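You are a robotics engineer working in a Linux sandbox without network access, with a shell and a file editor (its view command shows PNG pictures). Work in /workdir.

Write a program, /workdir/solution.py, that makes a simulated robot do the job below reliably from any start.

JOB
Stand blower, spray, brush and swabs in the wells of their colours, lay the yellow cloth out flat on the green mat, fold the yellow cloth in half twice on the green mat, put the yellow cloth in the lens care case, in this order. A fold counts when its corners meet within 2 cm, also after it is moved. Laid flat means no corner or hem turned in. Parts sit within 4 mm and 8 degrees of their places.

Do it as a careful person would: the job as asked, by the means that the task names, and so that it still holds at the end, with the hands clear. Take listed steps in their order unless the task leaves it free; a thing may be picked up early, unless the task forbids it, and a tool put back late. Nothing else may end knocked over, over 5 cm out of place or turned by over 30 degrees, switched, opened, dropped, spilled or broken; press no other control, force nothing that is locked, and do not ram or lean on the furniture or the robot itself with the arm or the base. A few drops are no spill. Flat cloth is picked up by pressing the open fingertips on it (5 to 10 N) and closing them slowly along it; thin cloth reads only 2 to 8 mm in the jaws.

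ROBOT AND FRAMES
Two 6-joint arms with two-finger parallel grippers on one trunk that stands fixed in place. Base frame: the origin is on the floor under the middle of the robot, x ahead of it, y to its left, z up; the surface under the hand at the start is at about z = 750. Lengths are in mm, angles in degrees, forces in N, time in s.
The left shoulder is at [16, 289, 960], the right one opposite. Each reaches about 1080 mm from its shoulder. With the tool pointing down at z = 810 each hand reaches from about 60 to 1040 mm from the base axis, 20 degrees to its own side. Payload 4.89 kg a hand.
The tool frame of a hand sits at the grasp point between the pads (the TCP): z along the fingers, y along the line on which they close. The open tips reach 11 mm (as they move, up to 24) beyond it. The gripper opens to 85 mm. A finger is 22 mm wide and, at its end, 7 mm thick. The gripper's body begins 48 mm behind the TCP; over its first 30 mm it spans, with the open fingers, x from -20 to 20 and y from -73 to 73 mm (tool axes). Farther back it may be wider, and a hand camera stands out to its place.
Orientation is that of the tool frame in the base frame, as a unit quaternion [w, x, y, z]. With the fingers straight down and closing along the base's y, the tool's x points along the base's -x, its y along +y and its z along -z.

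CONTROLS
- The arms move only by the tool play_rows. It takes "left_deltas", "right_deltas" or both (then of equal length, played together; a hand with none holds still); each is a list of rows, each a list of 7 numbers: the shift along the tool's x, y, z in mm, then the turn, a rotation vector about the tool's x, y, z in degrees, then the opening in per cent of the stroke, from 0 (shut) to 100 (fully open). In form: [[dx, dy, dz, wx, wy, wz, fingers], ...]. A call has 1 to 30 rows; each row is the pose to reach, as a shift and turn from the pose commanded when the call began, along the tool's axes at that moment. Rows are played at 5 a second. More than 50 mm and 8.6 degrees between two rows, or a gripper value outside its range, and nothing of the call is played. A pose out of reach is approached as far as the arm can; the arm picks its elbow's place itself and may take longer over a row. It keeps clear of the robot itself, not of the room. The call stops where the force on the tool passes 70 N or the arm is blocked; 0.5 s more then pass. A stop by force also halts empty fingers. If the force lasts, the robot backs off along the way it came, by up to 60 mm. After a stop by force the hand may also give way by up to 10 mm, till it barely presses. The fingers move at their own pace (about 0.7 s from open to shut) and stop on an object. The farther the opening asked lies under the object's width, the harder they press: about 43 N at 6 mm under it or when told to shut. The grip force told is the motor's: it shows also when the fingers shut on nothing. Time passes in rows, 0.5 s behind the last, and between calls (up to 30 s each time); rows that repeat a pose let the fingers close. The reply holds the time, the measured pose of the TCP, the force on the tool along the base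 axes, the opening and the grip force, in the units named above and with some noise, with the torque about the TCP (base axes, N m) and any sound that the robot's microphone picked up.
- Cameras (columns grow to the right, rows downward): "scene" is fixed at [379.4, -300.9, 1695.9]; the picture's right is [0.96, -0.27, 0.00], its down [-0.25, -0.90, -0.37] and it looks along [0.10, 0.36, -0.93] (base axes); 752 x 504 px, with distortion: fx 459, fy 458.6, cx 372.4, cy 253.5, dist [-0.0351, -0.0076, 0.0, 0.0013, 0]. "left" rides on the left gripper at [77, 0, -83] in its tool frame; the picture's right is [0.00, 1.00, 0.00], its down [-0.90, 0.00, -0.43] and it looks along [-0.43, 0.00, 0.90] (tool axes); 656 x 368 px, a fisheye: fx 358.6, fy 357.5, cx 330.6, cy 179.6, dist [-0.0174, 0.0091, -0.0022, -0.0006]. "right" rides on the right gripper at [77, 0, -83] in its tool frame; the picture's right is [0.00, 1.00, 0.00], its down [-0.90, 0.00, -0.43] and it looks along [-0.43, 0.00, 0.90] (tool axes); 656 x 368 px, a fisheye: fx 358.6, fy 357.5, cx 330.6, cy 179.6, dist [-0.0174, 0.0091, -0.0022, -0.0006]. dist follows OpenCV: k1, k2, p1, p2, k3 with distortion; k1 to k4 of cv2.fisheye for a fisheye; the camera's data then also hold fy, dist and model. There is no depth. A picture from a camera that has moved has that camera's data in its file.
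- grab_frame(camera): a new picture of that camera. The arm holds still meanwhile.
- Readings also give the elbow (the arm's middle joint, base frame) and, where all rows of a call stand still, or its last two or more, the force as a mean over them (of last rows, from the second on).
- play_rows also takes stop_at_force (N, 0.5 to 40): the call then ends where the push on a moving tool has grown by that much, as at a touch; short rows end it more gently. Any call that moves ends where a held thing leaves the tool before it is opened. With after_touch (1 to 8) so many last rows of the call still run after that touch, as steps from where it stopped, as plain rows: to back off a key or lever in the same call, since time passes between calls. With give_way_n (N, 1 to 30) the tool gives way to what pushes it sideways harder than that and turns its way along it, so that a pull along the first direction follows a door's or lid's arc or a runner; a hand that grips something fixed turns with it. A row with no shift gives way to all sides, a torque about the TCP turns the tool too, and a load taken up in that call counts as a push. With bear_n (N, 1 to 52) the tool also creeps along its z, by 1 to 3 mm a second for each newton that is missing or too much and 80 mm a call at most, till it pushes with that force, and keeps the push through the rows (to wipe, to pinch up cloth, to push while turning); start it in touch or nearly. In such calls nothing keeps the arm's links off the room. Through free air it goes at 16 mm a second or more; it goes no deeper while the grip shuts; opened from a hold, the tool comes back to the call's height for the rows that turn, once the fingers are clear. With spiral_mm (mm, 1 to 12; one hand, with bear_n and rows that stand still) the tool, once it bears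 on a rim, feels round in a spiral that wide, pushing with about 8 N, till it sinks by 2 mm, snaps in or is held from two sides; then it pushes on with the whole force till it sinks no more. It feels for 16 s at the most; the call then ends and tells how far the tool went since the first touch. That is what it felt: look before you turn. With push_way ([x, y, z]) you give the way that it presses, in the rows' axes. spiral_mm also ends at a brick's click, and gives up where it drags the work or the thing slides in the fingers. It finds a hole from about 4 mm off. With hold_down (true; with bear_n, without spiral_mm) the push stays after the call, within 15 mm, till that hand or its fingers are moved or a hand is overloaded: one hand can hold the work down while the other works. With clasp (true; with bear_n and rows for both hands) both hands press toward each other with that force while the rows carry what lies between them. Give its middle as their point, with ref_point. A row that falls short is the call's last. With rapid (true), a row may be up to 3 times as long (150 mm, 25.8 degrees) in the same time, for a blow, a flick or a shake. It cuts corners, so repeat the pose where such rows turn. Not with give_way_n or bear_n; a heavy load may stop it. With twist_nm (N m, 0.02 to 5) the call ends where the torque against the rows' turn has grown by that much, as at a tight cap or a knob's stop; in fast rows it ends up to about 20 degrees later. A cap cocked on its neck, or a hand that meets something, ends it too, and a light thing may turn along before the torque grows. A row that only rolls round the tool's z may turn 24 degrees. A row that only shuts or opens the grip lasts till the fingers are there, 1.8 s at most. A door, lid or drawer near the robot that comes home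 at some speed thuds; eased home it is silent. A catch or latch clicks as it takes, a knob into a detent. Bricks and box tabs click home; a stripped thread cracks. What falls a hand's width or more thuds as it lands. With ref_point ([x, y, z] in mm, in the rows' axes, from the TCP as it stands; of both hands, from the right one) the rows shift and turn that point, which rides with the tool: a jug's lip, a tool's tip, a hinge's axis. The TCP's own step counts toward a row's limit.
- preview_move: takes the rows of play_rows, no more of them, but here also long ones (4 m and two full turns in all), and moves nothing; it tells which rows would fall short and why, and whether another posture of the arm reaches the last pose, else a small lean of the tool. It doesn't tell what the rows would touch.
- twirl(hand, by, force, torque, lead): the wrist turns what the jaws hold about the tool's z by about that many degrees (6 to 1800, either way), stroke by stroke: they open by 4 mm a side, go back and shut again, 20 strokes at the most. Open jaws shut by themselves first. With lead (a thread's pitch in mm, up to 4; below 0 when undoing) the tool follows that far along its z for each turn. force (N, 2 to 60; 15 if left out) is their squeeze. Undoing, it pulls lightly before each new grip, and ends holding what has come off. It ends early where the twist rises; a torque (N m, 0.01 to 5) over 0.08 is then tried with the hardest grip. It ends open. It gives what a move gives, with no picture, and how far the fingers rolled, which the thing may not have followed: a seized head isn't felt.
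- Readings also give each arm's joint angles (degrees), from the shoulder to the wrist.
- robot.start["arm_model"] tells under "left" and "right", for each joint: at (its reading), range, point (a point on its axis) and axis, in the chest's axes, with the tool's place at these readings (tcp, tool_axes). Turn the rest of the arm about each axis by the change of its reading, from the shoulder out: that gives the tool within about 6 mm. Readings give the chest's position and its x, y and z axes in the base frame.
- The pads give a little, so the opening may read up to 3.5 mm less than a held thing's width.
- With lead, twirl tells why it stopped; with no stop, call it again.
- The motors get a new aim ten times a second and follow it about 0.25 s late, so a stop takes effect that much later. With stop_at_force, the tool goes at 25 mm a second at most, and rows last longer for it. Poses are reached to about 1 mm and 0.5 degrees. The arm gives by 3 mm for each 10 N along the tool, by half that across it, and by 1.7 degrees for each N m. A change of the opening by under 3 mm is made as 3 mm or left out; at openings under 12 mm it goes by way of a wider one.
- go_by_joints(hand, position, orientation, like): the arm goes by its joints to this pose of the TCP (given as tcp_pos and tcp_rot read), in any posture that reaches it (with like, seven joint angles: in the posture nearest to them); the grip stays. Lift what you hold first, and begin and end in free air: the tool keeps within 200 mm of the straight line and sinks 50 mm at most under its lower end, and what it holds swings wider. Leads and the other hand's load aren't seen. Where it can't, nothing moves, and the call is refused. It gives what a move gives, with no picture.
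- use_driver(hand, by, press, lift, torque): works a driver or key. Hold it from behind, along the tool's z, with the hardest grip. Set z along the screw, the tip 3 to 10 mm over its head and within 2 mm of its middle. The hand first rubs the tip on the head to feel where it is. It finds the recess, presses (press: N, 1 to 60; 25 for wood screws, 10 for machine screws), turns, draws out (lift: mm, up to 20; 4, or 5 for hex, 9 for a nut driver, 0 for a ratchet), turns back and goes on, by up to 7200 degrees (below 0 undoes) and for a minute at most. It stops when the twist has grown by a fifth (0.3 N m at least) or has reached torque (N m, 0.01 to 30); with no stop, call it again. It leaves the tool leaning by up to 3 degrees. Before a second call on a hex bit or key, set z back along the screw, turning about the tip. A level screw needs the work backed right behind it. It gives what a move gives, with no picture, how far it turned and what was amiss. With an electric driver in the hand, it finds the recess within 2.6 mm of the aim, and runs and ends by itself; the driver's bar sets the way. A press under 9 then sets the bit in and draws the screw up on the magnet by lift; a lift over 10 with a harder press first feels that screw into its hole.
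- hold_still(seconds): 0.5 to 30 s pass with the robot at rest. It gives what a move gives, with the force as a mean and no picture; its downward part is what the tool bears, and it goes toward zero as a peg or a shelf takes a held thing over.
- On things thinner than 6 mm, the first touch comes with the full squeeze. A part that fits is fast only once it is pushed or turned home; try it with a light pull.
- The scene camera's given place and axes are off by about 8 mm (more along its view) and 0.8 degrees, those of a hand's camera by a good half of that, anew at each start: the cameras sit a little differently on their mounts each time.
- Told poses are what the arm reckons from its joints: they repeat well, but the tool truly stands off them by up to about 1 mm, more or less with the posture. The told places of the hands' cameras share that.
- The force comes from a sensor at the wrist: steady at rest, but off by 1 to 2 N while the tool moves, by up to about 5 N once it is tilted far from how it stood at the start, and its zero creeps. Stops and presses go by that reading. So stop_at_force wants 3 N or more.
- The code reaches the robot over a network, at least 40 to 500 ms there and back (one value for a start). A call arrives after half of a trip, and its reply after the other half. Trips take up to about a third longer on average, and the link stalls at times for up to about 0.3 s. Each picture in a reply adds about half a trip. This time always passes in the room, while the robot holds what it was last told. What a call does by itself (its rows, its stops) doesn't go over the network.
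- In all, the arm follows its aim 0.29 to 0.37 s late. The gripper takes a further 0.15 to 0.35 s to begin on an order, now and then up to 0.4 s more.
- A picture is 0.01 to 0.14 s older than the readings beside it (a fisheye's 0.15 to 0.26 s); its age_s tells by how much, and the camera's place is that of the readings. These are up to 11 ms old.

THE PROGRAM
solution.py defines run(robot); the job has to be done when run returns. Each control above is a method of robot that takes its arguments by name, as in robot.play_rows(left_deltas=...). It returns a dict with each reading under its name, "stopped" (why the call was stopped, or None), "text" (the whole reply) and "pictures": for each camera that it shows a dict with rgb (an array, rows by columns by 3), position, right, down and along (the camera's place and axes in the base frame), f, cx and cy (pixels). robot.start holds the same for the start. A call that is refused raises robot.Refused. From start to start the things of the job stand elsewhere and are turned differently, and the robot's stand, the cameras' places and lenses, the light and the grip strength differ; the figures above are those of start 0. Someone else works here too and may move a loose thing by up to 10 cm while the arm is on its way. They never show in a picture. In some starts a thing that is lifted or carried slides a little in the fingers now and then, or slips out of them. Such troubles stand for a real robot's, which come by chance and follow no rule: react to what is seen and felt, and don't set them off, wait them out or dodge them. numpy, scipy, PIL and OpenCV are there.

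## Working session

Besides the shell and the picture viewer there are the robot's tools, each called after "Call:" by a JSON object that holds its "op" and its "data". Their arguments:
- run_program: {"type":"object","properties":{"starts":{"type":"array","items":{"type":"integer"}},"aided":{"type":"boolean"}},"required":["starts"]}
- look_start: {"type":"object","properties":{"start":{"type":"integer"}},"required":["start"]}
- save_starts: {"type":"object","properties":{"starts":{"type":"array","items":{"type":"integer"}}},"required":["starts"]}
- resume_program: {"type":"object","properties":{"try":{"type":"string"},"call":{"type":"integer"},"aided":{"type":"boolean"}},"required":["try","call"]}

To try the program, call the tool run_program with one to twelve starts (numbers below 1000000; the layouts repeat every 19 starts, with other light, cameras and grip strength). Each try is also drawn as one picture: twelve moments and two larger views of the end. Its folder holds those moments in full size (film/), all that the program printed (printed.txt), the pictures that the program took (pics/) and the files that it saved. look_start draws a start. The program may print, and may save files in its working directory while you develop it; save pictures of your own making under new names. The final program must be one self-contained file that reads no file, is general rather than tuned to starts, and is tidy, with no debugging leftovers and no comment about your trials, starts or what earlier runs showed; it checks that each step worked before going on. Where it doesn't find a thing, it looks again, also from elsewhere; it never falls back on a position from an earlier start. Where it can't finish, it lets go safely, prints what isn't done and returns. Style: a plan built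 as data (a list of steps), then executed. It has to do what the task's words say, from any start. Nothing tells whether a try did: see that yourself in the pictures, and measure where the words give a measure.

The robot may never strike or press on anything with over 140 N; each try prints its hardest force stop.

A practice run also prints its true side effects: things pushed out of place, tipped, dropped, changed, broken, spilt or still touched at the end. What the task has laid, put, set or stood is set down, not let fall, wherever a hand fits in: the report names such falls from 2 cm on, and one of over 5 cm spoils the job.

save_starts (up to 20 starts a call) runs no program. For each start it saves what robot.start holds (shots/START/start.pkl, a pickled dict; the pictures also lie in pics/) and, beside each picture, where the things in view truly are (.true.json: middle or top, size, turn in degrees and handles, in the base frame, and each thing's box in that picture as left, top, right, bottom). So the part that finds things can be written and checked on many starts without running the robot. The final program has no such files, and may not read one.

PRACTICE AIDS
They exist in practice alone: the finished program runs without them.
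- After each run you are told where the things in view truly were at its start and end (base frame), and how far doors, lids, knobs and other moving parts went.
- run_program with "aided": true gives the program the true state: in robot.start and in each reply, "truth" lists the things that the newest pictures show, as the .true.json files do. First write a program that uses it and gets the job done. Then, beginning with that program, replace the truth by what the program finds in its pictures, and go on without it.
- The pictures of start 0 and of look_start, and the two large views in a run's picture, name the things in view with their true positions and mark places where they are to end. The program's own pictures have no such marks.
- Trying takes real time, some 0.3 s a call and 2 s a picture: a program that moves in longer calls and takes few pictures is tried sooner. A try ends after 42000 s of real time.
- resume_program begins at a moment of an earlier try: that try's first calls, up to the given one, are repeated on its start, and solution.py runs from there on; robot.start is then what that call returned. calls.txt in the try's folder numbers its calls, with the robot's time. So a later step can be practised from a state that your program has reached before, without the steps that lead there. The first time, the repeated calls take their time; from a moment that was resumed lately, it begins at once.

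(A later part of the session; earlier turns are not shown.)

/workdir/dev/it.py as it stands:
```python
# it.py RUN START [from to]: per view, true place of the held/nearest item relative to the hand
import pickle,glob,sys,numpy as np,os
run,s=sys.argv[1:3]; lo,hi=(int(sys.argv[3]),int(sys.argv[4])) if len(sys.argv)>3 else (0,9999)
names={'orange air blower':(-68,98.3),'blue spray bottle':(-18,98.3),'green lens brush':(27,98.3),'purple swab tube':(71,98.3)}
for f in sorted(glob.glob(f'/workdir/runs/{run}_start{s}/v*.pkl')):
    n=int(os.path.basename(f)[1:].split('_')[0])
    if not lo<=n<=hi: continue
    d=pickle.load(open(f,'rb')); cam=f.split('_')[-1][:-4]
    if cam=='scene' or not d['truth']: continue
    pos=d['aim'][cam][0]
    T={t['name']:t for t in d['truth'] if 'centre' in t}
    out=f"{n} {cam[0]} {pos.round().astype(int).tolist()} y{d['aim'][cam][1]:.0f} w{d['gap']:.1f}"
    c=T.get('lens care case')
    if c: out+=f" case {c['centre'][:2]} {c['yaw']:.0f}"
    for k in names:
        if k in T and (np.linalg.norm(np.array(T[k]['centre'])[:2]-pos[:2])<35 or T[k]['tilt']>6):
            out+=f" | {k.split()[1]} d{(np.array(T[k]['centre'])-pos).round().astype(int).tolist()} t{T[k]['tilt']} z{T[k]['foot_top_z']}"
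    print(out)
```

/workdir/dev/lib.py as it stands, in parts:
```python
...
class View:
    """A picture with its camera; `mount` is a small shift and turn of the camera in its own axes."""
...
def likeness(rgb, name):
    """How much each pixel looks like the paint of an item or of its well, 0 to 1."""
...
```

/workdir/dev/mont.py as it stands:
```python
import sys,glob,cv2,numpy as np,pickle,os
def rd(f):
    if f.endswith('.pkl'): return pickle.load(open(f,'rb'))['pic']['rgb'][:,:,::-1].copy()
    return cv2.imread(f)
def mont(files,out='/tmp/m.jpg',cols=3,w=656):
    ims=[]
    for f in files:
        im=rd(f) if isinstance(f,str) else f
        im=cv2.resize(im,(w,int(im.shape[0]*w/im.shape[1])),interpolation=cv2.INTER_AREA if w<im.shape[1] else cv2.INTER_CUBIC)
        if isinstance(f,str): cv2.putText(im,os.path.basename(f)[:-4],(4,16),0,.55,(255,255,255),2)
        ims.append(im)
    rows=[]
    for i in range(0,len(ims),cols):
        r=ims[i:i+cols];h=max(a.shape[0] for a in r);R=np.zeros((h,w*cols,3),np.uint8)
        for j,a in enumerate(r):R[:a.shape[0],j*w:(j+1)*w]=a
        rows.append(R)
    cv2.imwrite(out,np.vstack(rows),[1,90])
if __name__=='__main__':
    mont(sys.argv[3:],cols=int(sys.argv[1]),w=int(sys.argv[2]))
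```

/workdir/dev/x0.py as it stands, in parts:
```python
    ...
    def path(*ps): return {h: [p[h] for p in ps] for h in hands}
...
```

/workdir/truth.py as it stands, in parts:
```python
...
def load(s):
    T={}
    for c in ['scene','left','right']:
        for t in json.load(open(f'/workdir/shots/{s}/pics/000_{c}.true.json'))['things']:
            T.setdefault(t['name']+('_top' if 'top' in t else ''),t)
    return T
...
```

View /tmp/m.jpg

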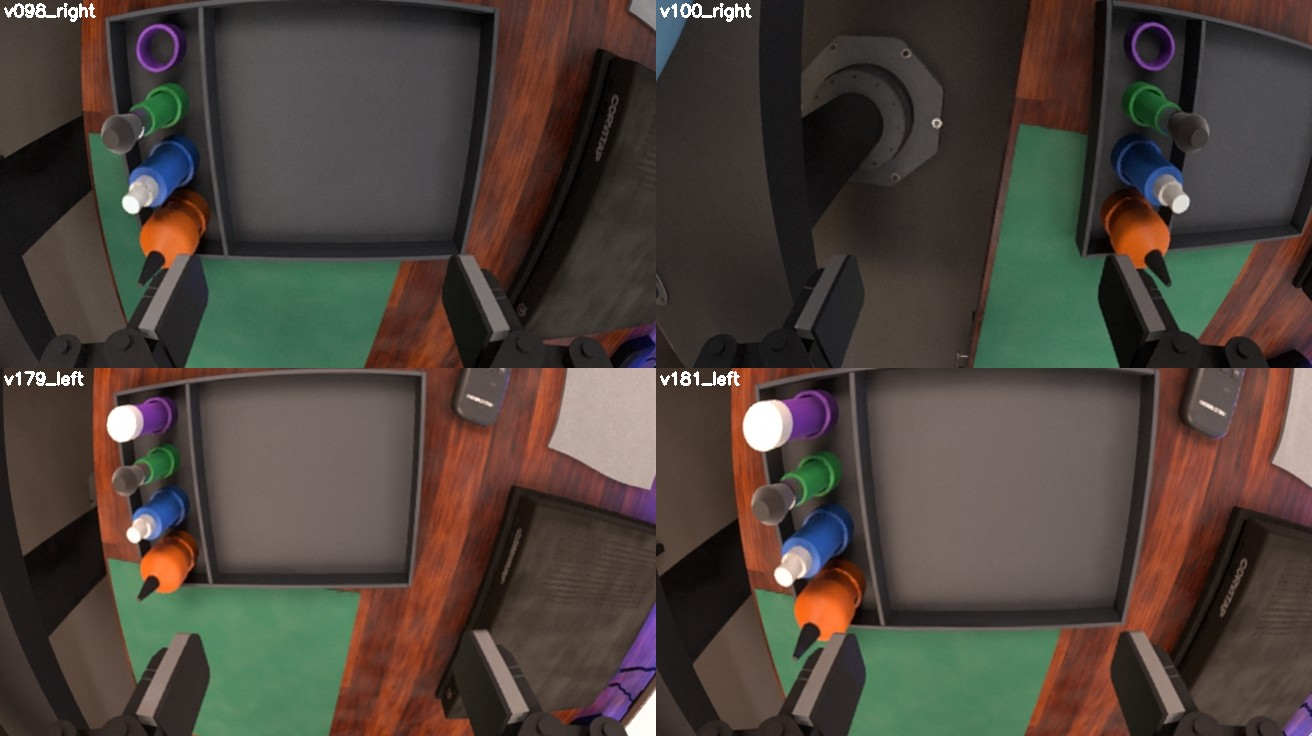

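```bash
cd /workdir; for s in 134 139 145 146 151; do echo "== $s"; grep -E 'stands|slid|depth|TOPP|SIGHT|TROUBLE|MISHAP|mishap|spiral|cloth gap' runs/023_start$s/log.txt | sed 's/|[0-9]*\]/]/; s/array//g; s/Sight//; s/  */ /g' | cut -c1-130 | awk -v s=$s '{print}' | grep -vE 'stands (spray|blower) [0-3]\.[0-9]+ .* 0\.[6-9][0-9]?$' | head -48; done
```

```text
== 134
[21 56.9] slid blower -1 0.67
[23 62.8] depth 14.9
[36 88.6] slid spray 0 0.98
[38 94.2] depth 15.2
[44 105.2] stands brush 2.48 [0.39 0.02] 0.9
[46 107.4] stands brush 1.71 [-0.23 0.29] 0.93
[51 121.7] slid brush -1 0.95
[53 127.6] depth 15.8
[57 134.2] stands brush 1.21 [0.21 0.34] 0.53
[59 139.5] stands swabs 1.67 [1.4 0.31] 0.95
[61 141.9] stands swabs 1.01 [1.27 0.23] 0.97
[68 159.6] TOPPLED swabs mat
[79 180.3] SIGHT (foot=([527.9 , -48.59, 763.35]), axis=([-1. , 0.06, 0.07])) 85.75
[92 221.6] stands swabs 2.07 [0.66 1.37] 0.86
[94 224.0] stands swabs 1.52 [0.78 0.89] 0.9
[99 234.7] slid swabs -1 0.97
[101 240.9] depth 18.7
[105 247.2] stands swabs 0.82 [0.04 0.43] 0.42
[107 250.9] stands swabs 18.47 [-0.55 -0.31] 0.75
[149 332.7] TROUBLE the swabs does not stand in its well
[169 372.6] stands brush 0.99 [-0. 0.33] 0.33
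[171 375.8] stands brush 2.77 [0.22 0.43] 0.34
[173 379.6] stands brush 9.55 [ 1.86 -1.06] 0.43
[221 471.0] TROUBLE the brush does not stand in its well
== 139
[23 64.2] TOPPLED blower tray
[249 521.3] TROUBLE the blower does not stand in its well
[257 537.5] MISHAP stopped in row 9 (right hand): the held thing left the tool; the commanded pose is now the measured one
[274 570.2] SIGHT (foot=([ 619.59, -147.06, 765.98]), axis=([-0.98, 0.21, 0.02])) 88.95
[286 599.7] SIGHT (foot=([623.63, -10.42, 767.54]), axis=([-0.71, 0.71, 0.04])) 87.48
[304 650.0] slid spray 0 0.97
[306 655.2] depth 3.8
[307 658.6] move stopped in row 3 (left hand): it sank and bears again, or is held from two sides; the commanded pose is now the m
[307 658.6] spiral 17.4 [ 0.61 0.88 -26.4 ]
[314 674.6] stands brush 0.88 [-0.24 0.58] 0.85
[316 676.9] stands brush 0.3 [-0.02 0.27] 0.86
[326 704.8] stands brush 1.8 [-0.47 -0.75] 0.82
[328 707.1] stands brush 1.43 [-0.05 -0.07] 0.81
[333 719.1] slid brush -3 0.94
[335 724.6] depth 17.1
[339 731.3] stands brush 0.0 [0. 0.] 0.0
[341 735.0] stands brush 0.0 [0. 0.] 0.0
[407 877.1] TROUBLE the brush does not stand in its well
[410 885.3] stands swabs 1.68 [1.09 1.16] 0.93
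[412 887.8] stands swabs 1.21 [1.22 1.1 ] 0.94
[422 914.7] stands swabs 1.98 [0.39 0.87] 0.86
[424 917.1] stands swabs 1.28 [0.13 0.49] 0.92
[429 928.0] slid swabs 1 0.96
[431 933.9] depth 17.1
[435 940.4] stands swabs 0.64 [0.33 0.13] 0.72
[454 978.4] stands blower 0.0 [0. 0.] 0.0
[458 985.9] stands blower 0.0 [0. 0.] 0.0
[460 990.4] stands blower 0.0 [0. 0.] 0.0
== 145
[21 55.9] slid blower 0 0.87
[23 61.8] depth 17.4
[38 95.1] TOPPLED spray wall
[49 115.6] SIGHT (foot=([683.41, 246.93, 768.33]), axis=([-0.61, 0.79, -0.05])) 92.79
[60 139.3] SIGHT (foot=([574.25, 127.41, 767.03]), axis=([-0.71, 0.7 , 0.04])) 87.61
[76 180.6] slid spray 1 0.93
[78 186.3] depth 19.2
[84 199.1] stands brush 0.47 [ 0.05 -0.07] 0.89
[86 201.2] stands brush 0.8 [-0.02 0.05] 0.92
[92 217.0] slid brush 1 0.87
[94 222.7] depth 17.3
[98 229.0] stands brush 0.0 [0. 0.] 0.0
[100 232.8] stands brush 25.84 [0.38 1.24] 0.69
[142 311.2] TROUBLE the brush does not stand in its well
[145 320.5] stands swabs 0.84 [0.29 0.11] 0.96
[147 322.8] stands swabs 0.51 [0.21 0.08] 0.97
[152 336.1] slid swabs 1 0.94
[154 341.8] depth 17.0
[158 348.0] stands swabs 0.42 [0.04 0.21] 0.48
[160 351.6] stands swabs 18.57 [-0.02 -1.21] 0.7
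[202 430.1] TROUBLE the swabs does not stand in its well
[207 440.2] stands brush 0.0 [0. 0.] 0.0
[209 443.5] stands brush 0.0 [0. 0.] 0.0
[211 447.3] stands brush 25.52 [0.87 1.09] 0.68
== 146
[21 52.1] slid blower 1 0.91
[23 56.9] depth 12.3
[30 70.2] cloth gap 4.8
[61 145.4] MISHAP stopped in row 5 (left hand): the held thing left the tool; the commanded pose is now the measured one
[78 175.7] SIGHT (foot=([595.64, 32.29, 768.65]), axis=([0.07, 1. , 0. ])) 89.73
[91 210.7] SIGHT (foot=([596.73, 1.44, 768.94]), axis=([-0.71, 0.71, 0.03])) 88.55
[109 258.7] slid spray -1 0.91
[111 263.2] depth 2.7
[112 267.2] move stopped in row 3 (left hand): it sank and bears again, or is held from two sides; the commanded pose is now the m
[112 267.2] spiral 17.7 [ 0.78 0.46 -26.7 ]
[119 280.6] cloth gap 33.0
[121 283.7] stands brush 2.66 [-0.47 -0.23] 0.89
[123 285.5] stands brush 3.42 [-0.05 0.35] 0.9
[133 311.1] stands brush 1.21 [0.31 0.15] 0.79
[135 312.9] stands brush 0.19 [-0.3 -0.04] 0.83
[140 324.7] slid brush -1 0.89
[142 328.9] depth 3.0
[143 336.4] move stopped in row 3 (left hand): it sank and bears again, or is held from two sides; the commanded pose is now the m
[143 336.4] spiral 18.9 [ 2.76 -0.67 -27.9 ]
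[147 342.2] stands brush 0.0 [0. 0.] 0.0
[149 345.7] stands brush 26.59 [-0.41 0.59] 0.71
[185 412.1] TROUBLE the brush does not stand in its well
[188 420.7] stands swabs 0.53 [0.16 0.28] 0.98
[190 422.7] stands swabs 0.35 [0.07 0.33] 0.98
[197 439.9] TOPPLED swabs tray
[208 460.3] SIGHT (foot=([734.83, 203.04, 773.16]), axis=([-0.99, 0.17, 0.03])) 88.44
[212 469.3] MISHAP stopped in row 5 (left hand): the held thing left the tool; the commanded pose is now the measured one
[229 498.8] SIGHT (foot=([738.49, 211.69, 772.58]), axis=([-0.98, 0.18, 0.03])) 88.49
[233 510.5] MISHAP stopped in row 19 (left hand): the held thing left the tool; the commanded pose is now the measured one
[305 648.6] TROUBLE the swabs does not stand in its well
[324 681.9] stands brush 0.0 [0. 0.] 0.0
[326 684.9] stands brush 0.0 [0. 0.] 0.0
[328 688.5] stands brush 28.48 [-0.73 0.99] 0.67
== 151
[21 60.6] MISHAP stopped in row 11 (left hand): the held thing left the tool; the commanded pose is now the measured one
[42 98.4] SIGHT (foot=([553.03, 318.98, 762.9 ]), axis=([0.12, 0.96, 0.25])) 75.28
[53 123.0] SIGHT (foot=([497.82, 197.97, 770.56]), axis=([0.74, 0.66, 0.09])) 84.68
[69 159.3] slid blower 0 0.89
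[71 165.1] depth 18.9
[77 177.6] cloth gap 7.36
[96 226.9] slid spray 1 0.94
[98 232.4] depth 16.3
[104 244.1] stands brush 3.28 [0.01 0.55] 0.91
[106 246.3] stands brush 1.61 [0.07 0.09] 0.94
[111 259.7] slid brush -2 0.69
[113 263.7] depth -10.5
[114 281.1] move None {'bear_n': 9, 'spiral_mm': 5} ('left', ([469.1, 454.2, 830.4]), ([2.4, 3.3, 6.5]), 21.6)
[114 281.1] spiral -8.4 [ 3.01 -5.26 -0.6 ]
[117 284.5] slid brush -3 0.78
[119 288.4] depth -9.0
[120 305.9] move None {'bear_n': 9, 'spiral_mm': 5} ('left', ([471.1, 462.4, 828.6]), ([-0.1, 3.3, 7.4]), 20.0)
[120 305.9] spiral -6.6 [ 4.93 2.96 -2.4 ]
[123 309.2] slid brush 5 0.69
[125 313.3] depth -5.0
[126 317.2] move stopped in row 3 (left hand): the held thing left the tool; the commanded pose is now the measured one {'bear_n':
[126 317.2] MISHAP stopped in row 3 (left hand): the held thing left the tool; the commanded pose is now the measured one
[143 346.8] SIGHT (foot=([424.63, 545.95, 765.66]), axis=([0.72, 0.7 , 0. ])) 89.95
[157 375.1] SIGHT (foot=([424.79, 545.94, 767.29]), axis=([ 0.7 , 0.71, -0.02])) 90.96
[171 403.1] SIGHT (foot=([424.21, 546.22, 766.98]), axis=([ 0.72, 0.69, -0.01])) 90.74
[185 431.1] SIGHT (foot=([424.25, 546.07, 766.8 ]), axis=([ 0.72, 0.69, -0.01])) 90.5
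[199 459.2] SIGHT (foot=([425.2 , 545.74, 764.79]), axis=([0.7 , 0.71, 0.05])) 87.05
[213 487.3] SIGHT (foot=([424.94, 546.25, 765.45]), axis=([0.72, 0.69, 0.02])) 88.85
[227 515.4] SIGHT (foot=([424.66, 546.08, 766.55]), axis=([0.71, 0.7 , 0.02])) 89.09
[241 543.2] SIGHT (foot=([424.71, 545.67, 765.74]), axis=([0.71, 0.7 , 0.01])) 89.22
[255 571.5] SIGHT (foot=([424.82, 546.25, 765.61]), axis=([0.72, 0.7 , 0.02])) 89.13
[269 599.5] SIGHT (foot=([424.55, 546.36, 766.29]), axis=([ 0.72, 0.69, -0.01])) 90.38
[283 627.5] SIGHT (foot=([424.51, 546.19, 766.79]), axis=([0.72, 0.7 , 0.01])) 89.65
[297 655.8] SIGHT (foot=([424.84, 546.16, 766.64]), axis=([ 0.71, 0.7 , -0.01])) 90.36
[311 684.0] SIGHT (foot=([424.42, 545.94, 769.07]), axis=([ 0.72, 0.7 , -0.06])) 93.35
[325 712.1] SIGHT (foot=([424.77, 545.97, 766.7 ]), axis=([ 0.72, 0.7 , -0.02])) 91.17
[339 740.2] SIGHT (foot=([424.74, 545.6 , 765.61]), axis=([0.71, 0.7 , 0.02])) 88.94
[353 767.9] SIGHT (foot=([424.74, 546.01, 764.91]), axis=([0.71, 0.7 , 0.05])) 86.92
[367 796.1] SIGHT (foot=([424.67, 546.19, 766.38]), axis=([0.72, 0.69, 0. ])) 89.82
[381 824.4] SIGHT (foot=([424.01, 545.99, 767.26]), axis=([ 0.72, 0.69, -0.02])) 91.35
[395 852.3] SIGHT (foot=([424.97, 545.96, 765.07]), axis=([0.71, 0.7 , 0.03])) 88.51
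[409 880.6] SIGHT (foot=([424.82, 546.12, 766.17]), axis=([0.72, 0.7 , 0.01])) 89.53
[423 908.3] SIGHT (foot=([425.41, 545.97, 763.7 ]), axis=([0.7 , 0.71, 0.08])) 85.45
[426 916.1] TROUBLE the brush does not stand in its well
[428 921.9] stands swabs 2.29 [1.41 0.3 ] 0.93
[430 924.2] stands swabs 1.81 [1.7 0.17] 0.96
[435 937.6] slid swabs 1 0.98
[437 943.1] depth 16.6
```

```bash
cd /workdir; ls runs/023_start139/v0[2-5]*; sed -n '/TOPPLED/,/^\[60 /p' runs/023_start139/log.txt | cut -c1-200 | head -40; python dev/it.py 023 151 100 145; sed -n '/^\[143 /,/^\[150 /p' runs/023_start151/log.txt | cut -c1-250; sed -n '/^\[208 /,/^\[213 /p;/^\[229 /,/^\[234 /p' runs/023_start146/log.txt | cut -c1-250
```

```text
runs/023_start139/v025_scene.pkl
runs/023_start139/v027_left.pkl
runs/023_start139/v029_right.pkl
runs/023_start139/v032_right.pkl
runs/023_start139/v034_right.pkl
runs/023_start139/v037_left.pkl
runs/023_start139/v039_left.pkl
runs/023_start139/v042_right.pkl
runs/023_start139/v044_right.pkl
runs/023_start139/v046_right.pkl
runs/023_start139/v048_right.pkl
runs/023_start139/v050_right.pkl
runs/023_start139/v052_right.pkl
runs/023_start139/v054_scene.pkl
runs/023_start139/v056_left.pkl
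runs/023_start139/v058_right.pkl
[23 64.2|241] TOPPLED blower tray
[24 68.0|249] move None {} ('left', array([ 338.8,  519. , 1030.4]), array([-0.1,  0.3,  0.3]), 85.2)
[25 68.0|250] view scene
[26 72.0|257] move None {} ('left', array([ 650.4,  290. , 1066.5]), array([-0.4,  0.4,  0.1]), 85.2)
[27 72.0|259] view left
[28 75.9|266] move None {} ('right', array([ 650.8, -269.5, 1066.6]), array([-0.1,  0. ,  0.1]), 85.2)
[29 75.9|269] view right
[29 75.9|270] case [779.61 188.72 248.16] 2.67 0.68
[30 80.3|281] move None {} ('left', array([ 339.9,  520. , 1029.9]), array([0. , 0. , 0.2]), 85.2)
[31 82.8|285] move None {} ('right', array([ 707.9, -222.7,  917.3]), array([ 0.3, -0.2,  0.3]), 85.2)
[32 82.8|288] view right
[33 85.7|293] move None {} ('right', array([708.6, -72.1, 916.8]), array([ 0.2, -0.1,  0.2]), 85.2)
[34 85.7|295] view right
[35 90.3|303] move None {} ('right', array([ 339.5, -519.2, 1032. ]), array([ 0.1,  0.8, -0.5]), 85.2)
[36 94.7|312] move None {} ('left', array([740.1, 130. , 917.2]), array([-0.6,  0.2,  0.3]), 85.2)
[37 94.7|314] view left
[38 97.8|319] move None {} ('left', array([740.5, 279.7, 917.3]), array([-0.2, -0.4,  0.1]), 85.2)
[39 97.8|322] view left
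[39 97.8|322] fits [(0.45, 0.4, array([745., 214., 730.]), array([-0.31,  0.02,  0.95])), (0.42, 0.35, array([715., 207., 760.]), array([ 0.97,  0.19, -0.13])), (0.44, 0.39, array([775., 216., 757.]),
[40 102.0|331] move None {} ('left', array([ 340.9,  521.4, 1029.4]), array([ 0.4,  0.1, -0.2]), 85.2)
[41 106.4|342] move None {} ('right', array([ 873.4, -350.3,  916. ]), array([ 0.3, -0.1,  0.3]), 85.2)
[42 106.4|345] view right
[43 109.5|354] move None {} ('right', array([ 874.3, -199.8,  917.2]), array([-0.2, -0.4,  0. ]), 85.2)
[44 109.5|356] view right
[44 109.5|357] fits [(0.28, 0.16, array([ 904., -286.,  719.]), array([-0.16,  0.06,  0.99])), (0.21, 0.19, array([ 916., -287.,  697.]), array([-0.53, -0.05,  0.85])), (0.17, 0.17, array([ 890., -288
[45 113.0|364] move None {} ('right', array([ 868.8, -410.1,  917. ]), array([0.1, 0.4, 0. ]), 85.2)
[46 113.0|367] view right
[47 115.9|372] move None {} ('right', array([ 869.8, -260.4,  917.2]), array([-0.3, -0.8,  0.3]), 85.2)
[48 115.9|374] view right
[48 115.9|375] fits [(0.44, 0.36, array([ 888., -331.,  711.]), array([ 0.23, -0.36,  0.91])), (0.41, 0.4, array([ 878., -331.,  764.]), array([ 0.44, -0.44, -0.78])), (0.42, 0.38, array([ 909., -358.
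[49 120.4|385] move None {} ('right', array([ 692.7, -656.3,  916.4]), array([0.5, 0.3, 0.2]), 85.2)
[50 120.4|388] view right
[51 123.3|394] move None {} ('right', array([ 694.9, -507.1,  917. ]), array([ 0.1, -0.4,  0.7]), 85.2)
[52 123.3|397] view right
[53 127.0|405] move None {} ('right', array([ 340.7, -519.4, 1030.6]), array([ 0.2, -0.2,  0.1]), 85.2)
[54 127.0|408] view scene
[55 131.0|418] move None {} ('left', array([ 651.4,  290.5, 1067.1]), array([-0.4,  0.1,  0.4]), 85.2)
[56 131.0|420] view left
[57 135.0|431] move None {} ('right', array([ 651.5, -269.8, 1067.1]), array([0. , 0. , 0.5]), 85.2)
[58 135.0|435] view right
102 l [563, 561, 927] y-13 w85.2 case [513.0, 549.0] 167
104 l [494, -43, 905] y-15 w46.0 case [513.0, 549.0] 167 | lens d[-1, 0, -111] t0 z[750.0, 838.0]
106 l [496, -42, 867] y-15 w46.0 case [513.0, 549.0] 167 | lens d[-3, -1, -73] t0 z[750.0, 838.0]
111 l [474, 504, 845] y-12 w21.6 case [513.0, 549.0] 167 | lens d[12, -3, -18] t0 z[783.0, 872.0]
117 l [474, 502, 846] y-13 w21.6 case [513.0, 549.0] 167 | lens d[12, -4, -16] t6 z[785.0, 876.0]
123 l [476, 501, 847] y-13 w20.0 case [513.0, 549.0] 167 | lens d[16, -4, -15] t13 z[786.0, 879.0]
136 l [451, 440, 1067] y-0 w85.2 case [513.0, 549.0] 167 | lens d[4, 136, -301] t89 z[750.0, 783.0]
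138 r [450, -120, 1068] y0 w85.2 case [513.0, 549.0] 167 | lens d[4, 696, -302] t89 z[750.0, 783.0]
141 l [441, 482, 917] y0 w85.2 case [513.0, 549.0] 167 | lens d[14, 94, -151] t89 z[750.0, 783.0]
143 l [442, 634, 917] y-0 w85.2 case [513.0, 549.0] 167 | lens d[13, -58, -151] t89 z[750.0, 783.0]
[143 346.8|1430] view left
[143 346.8|1431] fits [(1.03, 0.89, array([425., 546., 766.]), array([0.72, 0.7 , 0.  ])), (1.03, 0.89, array([425., 546., 766.]), array([0.71, 0.7 , 0.01])), (0.89, 0.85, array([458., 580., 769.]), array([-0.67, -0.73, -0.15]))]
[143 346.8|1431] SIGHT Sight(foot=array([424.63, 545.95, 765.66]), axis=array([0.72, 0.7 , 0.  ])) 89.95
[144 351.1|1439] move None {} ('left', array([444.3, 564. , 828.8]), array([ 0.2, -0.6,  0.9]), 41.6)
[145 353.5|1448] move stopped in row 8 (left hand): the force on the tool changed by as much as was asked; the commanded pose now lies on the row's line, as far along as the tool got {'stop_at_force': 5} ('left', array([444.8, 564.5, 800.2]), array([
[146 355.1|1454] move None {} ('left', array([443.1, 564.9, 853.6]), array([ 0.3, -0.1, -0.2]), 41.6)
[147 357.7|1459] move None {} ('left', array([ 338.6,  520.1, 1029.4]), array([-0.1,  0.2, -0.3]), 85.2)
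[148 357.7|1462] view scene
[149 360.7|1468] move None {} ('left', array([ 450. ,  439.5, 1066.8]), array([ 0.2, -0.4, -0.6]), 85.2)
[150 360.7|1470] view left
[208 460.3|1639] view left
[208 460.3|1640] fits [(0.91, 0.91, array([676., 213., 775.]), array([ 0.99, -0.16, -0.06])), (0.91, 0.9, array([677., 213., 774.]), array([ 0.99, -0.16, -0.02])), (1.24, 0.97, array([735., 203., 773.]), array([-0.99,  0.17,  0.03]))]
[208 460.3|1640] SIGHT Sight(foot=array([734.83, 203.04, 773.16]), axis=array([-0.99,  0.17,  0.03])) 88.44
[209 463.1|1646] move None {} ('left', array([700.9, 208.5, 836.9]), array([-0.4, -0.3,  0.4]), 48.4)
[210 465.7|1651] move None {'stop_at_force': 5} ('left', array([701.3, 208.8, 792.7]), array([-0.2, -0.6,  0.2]), 48.4)
[211 467.7|1656] move None {} ('left', array([701.3, 208.7, 792.6]), array([-0.4, -0.6,  0.5]), 25.6)
[212 469.3|1662] move stopped in row 5 (left hand): the held thing left the tool; the commanded pose is now the measured one {} ('left', array([686.4, 187.3, 834.1]), array([0.3, 0.1, 0.1]), 20.9)
[212 469.3|1662] MISHAP stopped in row 5 (left hand): the held thing left the tool; the commanded pose is now the measured one
[213 470.9|1665] move None {} ('left', array([686.2, 187.7, 834.2]), array([ 0. , -0.4,  0.2]), 50.8)
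[229 498.8|1733] view left
[229 498.8|1733] fits [(0.91, 0.9, array([680., 223., 774.]), array([ 0.98, -0.18, -0.03])), (0.91, 0.9, array([680., 223., 773.]), array([ 0.98, -0.19,  0.  ])), (1.24, 0.97, array([738., 212., 773.]), array([-0.98,  0.18,  0.03]))]
[229 498.8|1733] SIGHT Sight(foot=array([738.49, 211.69, 772.58]), axis=array([-0.98,  0.18,  0.03])) 88.49
[230 501.5|1739] move None {} ('left', array([705. , 217.5, 836.4]), array([-0.3, -0.3,  0.4]), 48.4)
[231 504.1|1745] move None {'stop_at_force': 5} ('left', array([705. , 217.7, 791.3]), array([-0.3, -0.2,  0.3]), 48.4)
[232 506.1|1751] move None {} ('left', array([705. , 217.7, 791.3]), array([-0.3,  0.1,  0.3]), 25.6)
[233 510.5|1770] move stopped in row 19 (left hand): the held thing left the tool; the commanded pose is now the measured one {} ('left', array([594.4,  56.7, 833.3]), array([-0.5,  0.3, -0.3]), 20.9)
[233 510.5|1770] MISHAP stopped in row 19 (left hand): the held thing left the tool; the commanded pose is now the measured one
[234 512.4|1776] move None {} ('left', array([594.4,  56.5, 833.3]), array([-0.4,  0.2, -0.2]), 50.8)
```

```bash
cd /workdir; cat > /tmp/p1.py <<'E'
import sys; sys.path.insert(0,'/workdir/dev')
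from lib import *
from mont import mont
ims=[]
for f in ('023_start139/v037_left','023_start139/v039_left'):
    d=pickle.load(open(f'/workdir/runs/{f}.pkl','rb')); v=View(d['pic'],d['mount'],d['gap'])
    print([ (t['name'],t['centre'],t['tilt']) for t in d['truth'] if 'blower' in t['name']])
    ims+=[v.rgb[...,::-1].copy(), np.uint8(np.dstack([likeness(v.rgb,'orange')]*3)*255)]
mont(ims,cols=2)
E
python /tmp/p1.py; for s in 133 135 136 137 143 148; do echo "== $s"; grep -E 'slid|depth|TOPP|SIGHT|TROUBLE|MISHAP|mishap|\] spiral|cloth gap' runs/023_start$s/log.txt | sed 's/|[0-9]*\]/]/; s/array//g; s/Sight//; s/  */ /g' | cut -c1-100 | tr '\n' ';'; echo; done
```

```text
[('orange air blower', [723.0, 215.0, 781.0], 81)]
[('orange air blower', [723.0, 215.0, 781.0], 81)]
== 133
[23 62.9] TOPPLED blower mat;[34 84.4] SIGHT (foot=([518.3 , -22.03, 764.85]), axis=([-0.81, 0.55, 0.19])) 78.79;[39 104.0] MISHAP stopped in row 16 (left hand): the held thing left the tool; the commanded pose is;[56 137.6] SIGHT (foot=([482.86, -32.43, 767.12]), axis=([0.34, 0.93, 0.15])) 81.55;[69 174.4] SIGHT (foot=([461. , -21.12, 766.26]), axis=([ 0.99, -0.02, 0.15])) 81.09;[86 218.7] slid blower 0 0.89;[88 224.8] depth 16.9;[101 254.2] slid spray 1 0.96;[103 260.1] depth 15.6;[116 286.8] slid brush -1 0.95;[118 292.1] depth 6.0;[119 300.1] spiral 16.1 [ -0.47 1.32 -25.1 ];[167 395.6] TROUBLE the brush does not stand in its well;[177 421.1] slid swabs 0 0.98;[179 427.1] depth 15.8;
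== 135
[14 38.3] cloth gap 21.17;[35 84.6] slid blower 1 0.92;[37 89.6] depth 5.8;[38 98.2] spiral 18.5 [ -0.43 0.26 -27.5 ];[52 128.0] slid spray 0 0.93;[54 133.5] depth 16.1;[69 165.5] TOPPLED brush tray;[80 186.4] SIGHT (foot=([649.33, 275.17, 767.35]), axis=([-0.97, -0.26, 0.03])) 88.5;[93 222.7] SIGHT (foot=([522.86, 39.14, 763.97]), axis=([-0.7 , 0.71, 0. ])) 89.73;[111 272.5] slid brush -1 0.9;[113 277.4] depth 5.2;[114 286.8] spiral 18.7 [ 1.28 1. -27.7 ];[162 379.3] TROUBLE the brush does not stand in its well;[184 427.7] slid swabs 0 0.95;[186 433.5] depth 18.8;
== 136
[21 50.8] slid blower 1 0.82;[23 55.1] depth 1.0;[24 63.8] spiral 14.3 [ 1.9 0.57 -23.3 ];[37 87.1] slid spray -1 0.92;[39 92.1] depth 14.8;[46 105.7] cloth gap 5.0;[75 172.7] MISHAP stopped in row 12 (left hand): the held thing left the tool; the commanded pose is;[92 203.0] SIGHT (foot=([705.6 , 154.45, 764.64]), axis=([ 0.76, -0.64, 0.01])) 89.64;[105 238.0] SIGHT (foot=([602.02, 94.82, 764.08]), axis=([ 0.71, -0.71, 0.02])) 88.76;[123 282.3] slid brush -2 0.93;[125 286.9] depth 5.4;[126 295.1] spiral 18.5 [ 2.8 -1.42 -27.5 ];[154 352.0] slid swabs -1 0.96;[156 356.1] depth 5.8;[157 374.5] spiral 20.5 [ -2.11 -3.2 -29.5 ];[232 512.9] TROUBLE the brush does not stand in its well;[347 771.4] TROUBLE the yellow cloth does not lie flat;
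== 137
[21 62.0] slid blower 0 0.71;[23 66.8] depth -1.1;[24 85.2] spiral 12.4 [ -4.44 3.92 -21.4 ];[39 124.5] slid spray 3 0.96;[41 130.6] depth 15.5;[54 158.8] slid brush -1 0.94;[56 165.0] depth 16.4;[104 259.3] TROUBLE the brush does not stand in its well;[113 280.8] MISHAP stopped in row 6 (left hand): the held thing left the tool; the commanded pose is;[130 313.4] SIGHT (foot=([ 481.05, -241.69, 751.7 ]), axis=([-0.02, -0.01, 1. ])) 1.21;[141 340.8] slid swabs -1 0.96;[143 347.0] depth 16.8;
== 143
[20 57.0] MISHAP stopped in row 14 (left hand): the held thing left the tool; the commanded pose is ;[37 91.4] SIGHT (foot=([623.26, 2.62, 765.77]), axis=([-0.27, 0.94, 0.22])) 77.22;[48 117.4] SIGHT (foot=([655.62, 3.88, 765.55]), axis=([-0.67, 0.71, 0.19])) 78.96;[64 160.8] slid blower 19 0.82;[80 199.2] SIGHT (foot=([584.39, -59.61, 751.14]), axis=([-0.01, -0. , 1. ])) 0.51;[90 224.6] slid blower -1 0.89;[92 230.9] depth 18.8;[118 291.4] slid spray -1 0.94;[120 297.5] depth 19.6;[135 334.5] TOPPLED brush wall;[146 356.5] SIGHT (foot=([655.23, 550.38, 762.47]), axis=([-1. , 0.03, -0.04])) 92.47;[157 383.9] SIGHT (foot=([593.59, 67.43, 762.76]), axis=([-0.69, 0.72, 0.01])) 89.17;[173 428.0] slid brush -3 0.88;[175 434.3] depth 19.0;[223 536.1] TROUBLE the brush does not stand in its well;[245 586.1] slid swabs 0 0.91;[247 591.4] depth 5.3;[248 610.1] spiral 21.2 [ 0.99 3.93 -30.2 ];
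== 148
[21 62.0] slid blower 1 0.88;[23 67.5] depth 3.2;[24 86.5] spiral 18.5 [ -4.63 2.34 -27.5 ];[38 121.4] slid spray -2 0.95;[40 127.0] depth 3.1;[41 130.8] spiral 17.2 [ -0.57 -1.39 -26.2 ];[57 167.3] TOPPLED brush mat;[68 189.7] SIGHT (foot=([467.75, -40.86, 762.17]), axis=([-0.97, -0.26, 0.01])) 89.2;[87 245.3] slid brush -2 0.91;[89 250.9] depth 6.4;[90 269.7] spiral 19.4 [ 2.71 3.97 -28.4 ];[138 367.1] TROUBLE the brush does not stand in its well;[148 392.1] slid swabs -1 0.94;[150 397.4] depth 3.2;[151 416.2] spiral 17.8 [ -2.47 5.2 -26.8 ];
```

View /tmp/m.jpg

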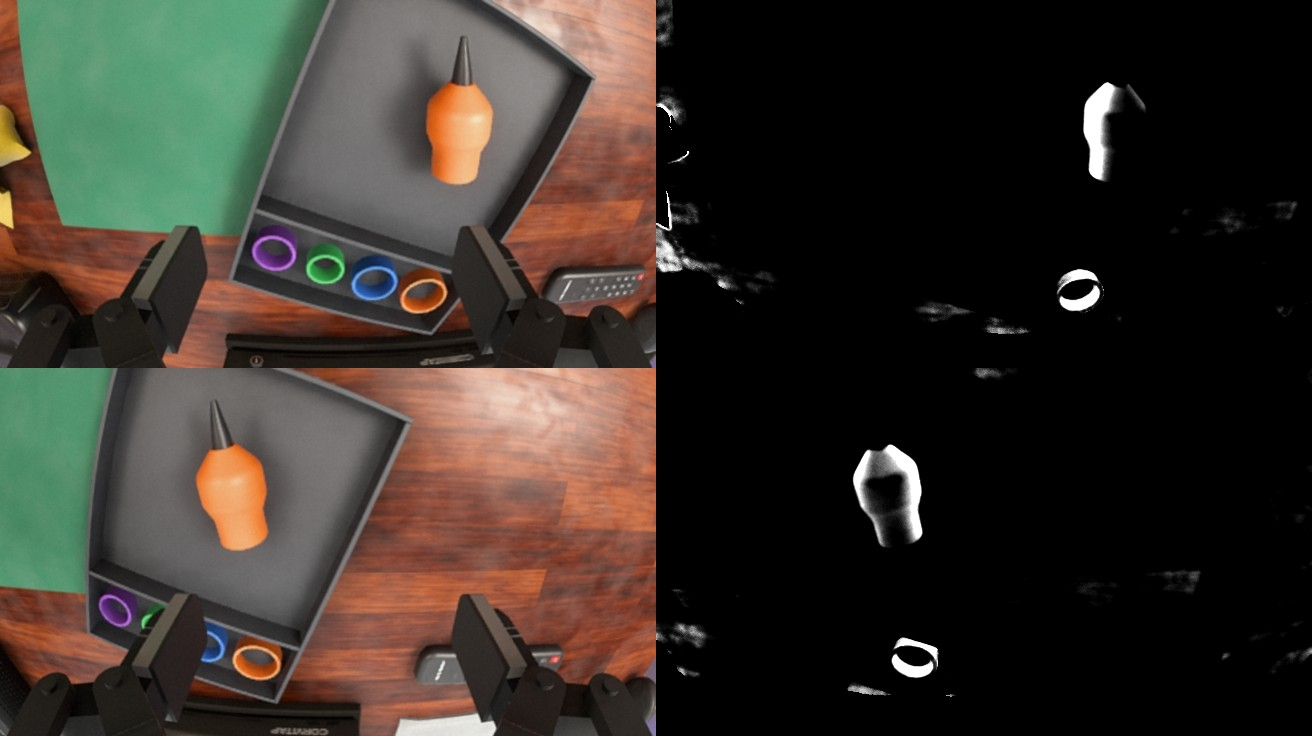

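```bash
cd /workdir; for s in 134 136; do echo "== $s"; sed -n '/DONE check the items before/,$p' runs/023_start$s/log.txt | grep -E 'TRUE seen|TAUT|PINCH|hems|GAPS|OVER|FACE|HELPER|SLANT|SETBACK|TROUBLE|differs|DONE|MISHAP|outline' | sed 's/|[0-9]*\]/]/; s/array//g; s/  */ /g; s/, /,/g' | cut -c1-190 | grep -v outline; done
```

```text
== 134
[221 471.0] DONE check the items before the cloth
[224 477.7] TRUE seen [[627,-197,751],[578,-267,751],[566,-381,751],[752,-284,751]] open 0.4 top 795.0 sides [85.0,115.0,210.0,152.0]
[229 494.0] PINCH [3.6] [3.2]
[236 507.6] TRUE seen [[527,97,753],[484,-77,755],[552,-141,753],[692,12,753]] open 0.54 top 791.0 sides [179.0,93.0,207.0,186.0]
[236 507.6] hems [(1.82,42,0,[[550,-142],[693,13]]),(1.81,-16,180,[[479,91],[550,-142]]),(1.55,-70,0,[[693,13],[479,91]]),(1.09,-1,180,[[479,91],[483,-76]])]
[241 526.7] PINCH [7.2,2.4] [2.0,2.4]
[243 533.2] TAUT 211.8 2.0 2.4 lay 0.0
[250 549.0] TRUE seen [[409,128,753],[413,-115,753],[641,-116,753],[647,123,757]] open 0.96 top 767.0 sides [243.0,228.0,239.0,238.0]
[250 549.0] hems [(3.86,-1,180,[[407,128],[411,-114]]),(3.16,-89,180,[[411,-114],[644,-115]]),(2.97,-89,0,[[646,128],[407,128]]),(2.91,0,0,[[644,-115],[646,128]])]
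[255 562.2] PINCH [2.4,2.4] [2.4,2.4]
[257 568.1] TAUT 216.8 2.4 2.4 lay 180.0
[267 587.0] TRUE seen [[397,122,712],[389,-121,710],[589,-125,753],[586,121,754]] open 0.83 top 760.0 sides [243.0,205.0,246.0,194.0]
[278 609.9] TRUE seen [[394,124,715],[388,-121,712],[590,-125,753],[591,121,755]] open 0.87 top 759.0 sides [245.0,206.0,246.0,201.0]
[278 609.9] hems [(3.21,0,0,[[589,-125],[590,123]]),(3.08,0,180,[[381,125],[381,-123]]),(2.49,90,180,[[590,123],[381,125]]),(2.47,-89,180,[[381,-123],[589,-125]])]
[283 623.7] PINCH [2.4,2.4] [2.4,2.4]
[285 629.7] TAUT 221.11 2.4 2.4 lay 0.0
[292 645.5] TRUE seen [[410,127,753],[412,-118,753],[645,-122,753],[647,123,755]] open 0.99 top 768.0 sides [245.0,233.0,245.0,237.0]
[292 645.5] DONE lay the cloth out flat
[294 650.8] differs 0
[295 650.8] differs 0
[300 666.9] PINCH [2.8,2.4] [2.8,2.4]
[309 684.9] TRUE seen [[464,124,753],[467,-119,753],[495,-124,755],[493,123,761]] open 0.52 top 768.0 sides [243.0,29.0,247.0,30.0]
[309 684.9] GAPS fold1 [243,250,30,29,244,247] [127. 251.65]
[309 684.9] DONE fold the cloth in half
[309 684.9] OVER -70.0 0.41
[311 688.9] differs 0
[312 688.9] differs 0
[321 706.3] TRUE seen [[453,121,753],[466,-121,753],[466,-126,755],[439,116,755]] open 0.38 top 778.0 sides [242.0,5.0,244.0,15.0]
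[321 706.3] GAPS pushed [242,247,15,5,239,244] [101.94 252.18]
[321 706.3] OVER -48.94 3.83
[323 710.3] differs 0
[324 710.3] differs 0
[333 726.9] TRUE seen [[412,113,768],[464,-121,753],[446,-125,755],[407,107,754]] open 0.31 top 779.0 sides [240.0,19.0,235.0,16.0]
[333 726.9] GAPS pushed [240,241,16,19,235,235] [ 85.52 250.06]
[333 726.9] SETBACK fold the cloth in half again Spoiled() Traceback (most recent call last):
== 136
[232 512.9] DONE check the items before the cloth
[235 519.3] TRUE seen [[748,-201,751],[688,-269,751],[665,-338,751],[888,-305,751]] open 0.42 top 791.0 sides [91.0,73.0,225.0,174.0]
[240 534.1] PINCH [4.0] [3.6]
[247 547.0] TRUE seen [[675,118,768],[673,8,758],[669,-106,751],[790,5,753]] open 0.49 top 785.0 sides [110.0,114.0,164.0,162.0]
[247 547.0] hems [(1.17,49,0,[[670,-104],[818,20]]),(0.48,-49,0,[[818,20],[684,134]]),(0.28,3,180,[[684,134],[670,-104]]),(-1.22,3,0,[[670,-104],[684,134]])]
[258 573.5] TRUE seen [[677,117,766],[672,8,759],[676,-108,751],[801,9,753]] open 0.5 top 785.0 sides [109.0,116.0,171.0,165.0]
[258 573.5] hems [(1.23,-55,0,[[819,30],[666,137]]),(1.14,-11,180,[[627,110],[672,-108]]),(1.06,-1,180,[[666,137],[672,-108]]),(0.84,-51,0,[[819,30],[689,134]])]
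[263 594.8] PINCH [9.2,7.2] [8.8,2.4]
[265 600.1] TAUT 165.11 8.8 2.4 lay 0.0
[272 615.1] TRUE seen [[755,144,755],[588,182,753],[593,-56,753],[749,-41,753]] open 0.81 top 778.0 sides [171.0,238.0,157.0,185.0]
[272 615.1] hems [(3.89,-1,180,[[585,182],[591,-57]]),(2.52,-92,180,[[591,-57],[792,-46]]),(1.93,87,0,[[591,-57],[792,-46]]),(1.85,88,180,[[776,186],[585,182]])]
[277 626.7] PINCH [2.4,2.4] [2.4,2.4]
[279 632.0] TAUT 210.51 2.4 2.4 lay 180.0
[289 648.9] TRUE seen [[738,175,753],[537,168,712],[532,-67,710],[736,-66,753]] open 0.86 top 757.0 sides [205.0,235.0,208.0,241.0]
[297 666.4] TRUE seen [[762,173,753],[535,116,740],[576,-114,751],[814,-66,753]] open 1.0 top 758.0 sides [234.0,234.0,243.0,245.0]
[297 666.4] hems [(3.28,-8,180,[[538,126],[575,-113]]),(3.27,-12,0,[[813,-66],[761,173]]),(3.07,78,0,[[575,-113],[813,-66]]),(2.76,78,180,[[761,173],[538,126]])]
[302 678.6] PINCH [3.2,2.4] [2.4,2.4]
[304 683.9] TAUT 207.82 2.4 2.4 lay 180.0
[314 700.7] TRUE seen [[724,186,753],[536,168,697],[528,-70,711],[735,-58,753]] open 0.86 top 757.0 sides [197.0,239.0,212.0,244.0]
[325 721.5] TRUE seen [[758,173,753],[528,116,739],[580,-119,751],[816,-64,753]] open 1.0 top 759.0 sides [237.0,241.0,242.0,244.0]
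[325 721.5] hems [(3.32,74,180,[[756,174],[523,110]]),(3.2,-13,180,[[523,110],[580,-118]]),(3.16,-13,0,[[814,-65],[756,174]]),(2.97,77,0,[[580,-118],[814,-65]])]
[330 735.9] PINCH [2.4,2.4] [2.4,2.4]
[332 741.2] TAUT 211.63 2.4 2.4 lay 180.0
[342 758.0] TRUE seen [[544,170,713],[542,-71,713],[739,-72,753],[738,171,753]] open 0.86 top 758.0 sides [241.0,201.0,243.0,198.0]
[347 771.4] TROUBLE the yellow cloth does not lie flat
[353 778.2] TRUE seen [[532,126,742],[577,-109,753],[817,-63,753],[758,173,753]] open 0.99 top 762.0 sides [240.0,244.0,243.0,231.0]
[353 778.2] DONE lay the cloth out flat
[355 782.8] differs 0
[356 782.8] differs 0
[361 797.6] PINCH [2.8,2.4] [2.8,2.4]
[370 814.3] TRUE seen [[614,173,755],[615,-68,753],[620,-72,758],[624,168,762]] open 0.49 top 769.0 sides [241.0,8.0,240.0,13.0]
[370 814.3] GAPS fold1 [241,245,13,8,236,240] [129. 250.]
[370 814.3] DONE fold the cloth in half
[372 818.4] SLANT 14 50
[372 818.4] OVER -73.72 0.53
[374 823.0] differs 0
[375 823.0] differs 0
[384 838.6] TRUE seen [[542,144,755],[592,-86,753],[596,-89,759],[552,142,762]] open 0.49 top 769.0 sides [235.0,8.0,235.0,12.0]
[384 838.6] GAPS pushed [235,239,12,8,232,235] [128.14 247.98]
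[384 838.6] OVER -7.18 12.55
[386 842.1] differs 0
[387 842.1] differs 0
[396 854.9] TRUE seen [[535,143,755],[589,-87,753],[592,-91,759],[545,141,762]] open 0.5 top 768.0 sides [236.0,8.0,237.0,12.0]
[396 854.9] GAPS pushed [236,241,12,8,232,237] [128.43 249.51]
[396 854.9] OVER 1.35 14.23
[398 858.1] differs 0
[399 858.1] differs 0
[408 870.5] TRUE seen [[535,143,755],[589,-87,753],[593,-91,759],[545,141,762]] open 0.49 top 770.0 sides [236.0,8.0,237.0,12.0]
[408 870.5] GAPS pushed [236,241,12,8,232,237] [128.84 249.74]
[408 870.5] OVER 1.17 14.2
[410 873.7] differs 0
[411 873.7] differs 0
[420 886.1] TRUE seen [[535,143,755],[589,-87,753],[593,-91,759],[545,141,762]] open 0.49 top 770.0 sides [236.0,8.0,237.0,12.0]
[420 886.1] GAPS pushed [236,241,12,8,232,237] [128.28 249.35]
[420 886.1] OVER 1.32 14.16
[422 889.3] differs 0
[423 889.3] differs 0
[432 901.7] TRUE seen [[535,143,755],[589,-87,753],[593,-91,759],[545,141,762]] open 0.49 top 770.0 sides [236.0,8.0,237.0,12.0]
[432 901.7] GAPS pushed [236,241,12,8,232,237] [128.82 249.29]
[432 901.7] OVER 1.28 14.19
[434 904.9] differs 0
[435 904.9] differs 0
[444 917.3] TRUE seen [[535,143,755],[589,-87,753],[593,-91,759],[545,141,762]] open 0.49 top 770.0 sides [236.0,8.0,237.0,12.0]
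[444 917.3] GAPS pushed [236,241,12,8,232,237] [128.19 249.73]
[444 917.3] SETBACK fold the cloth in half again Spoiled() Traceback (most recent call last):
```

```bash
cd /workdir/dev; python cz.py 6 190 1.5 023:134 023:136
```

```text
(no output)
```

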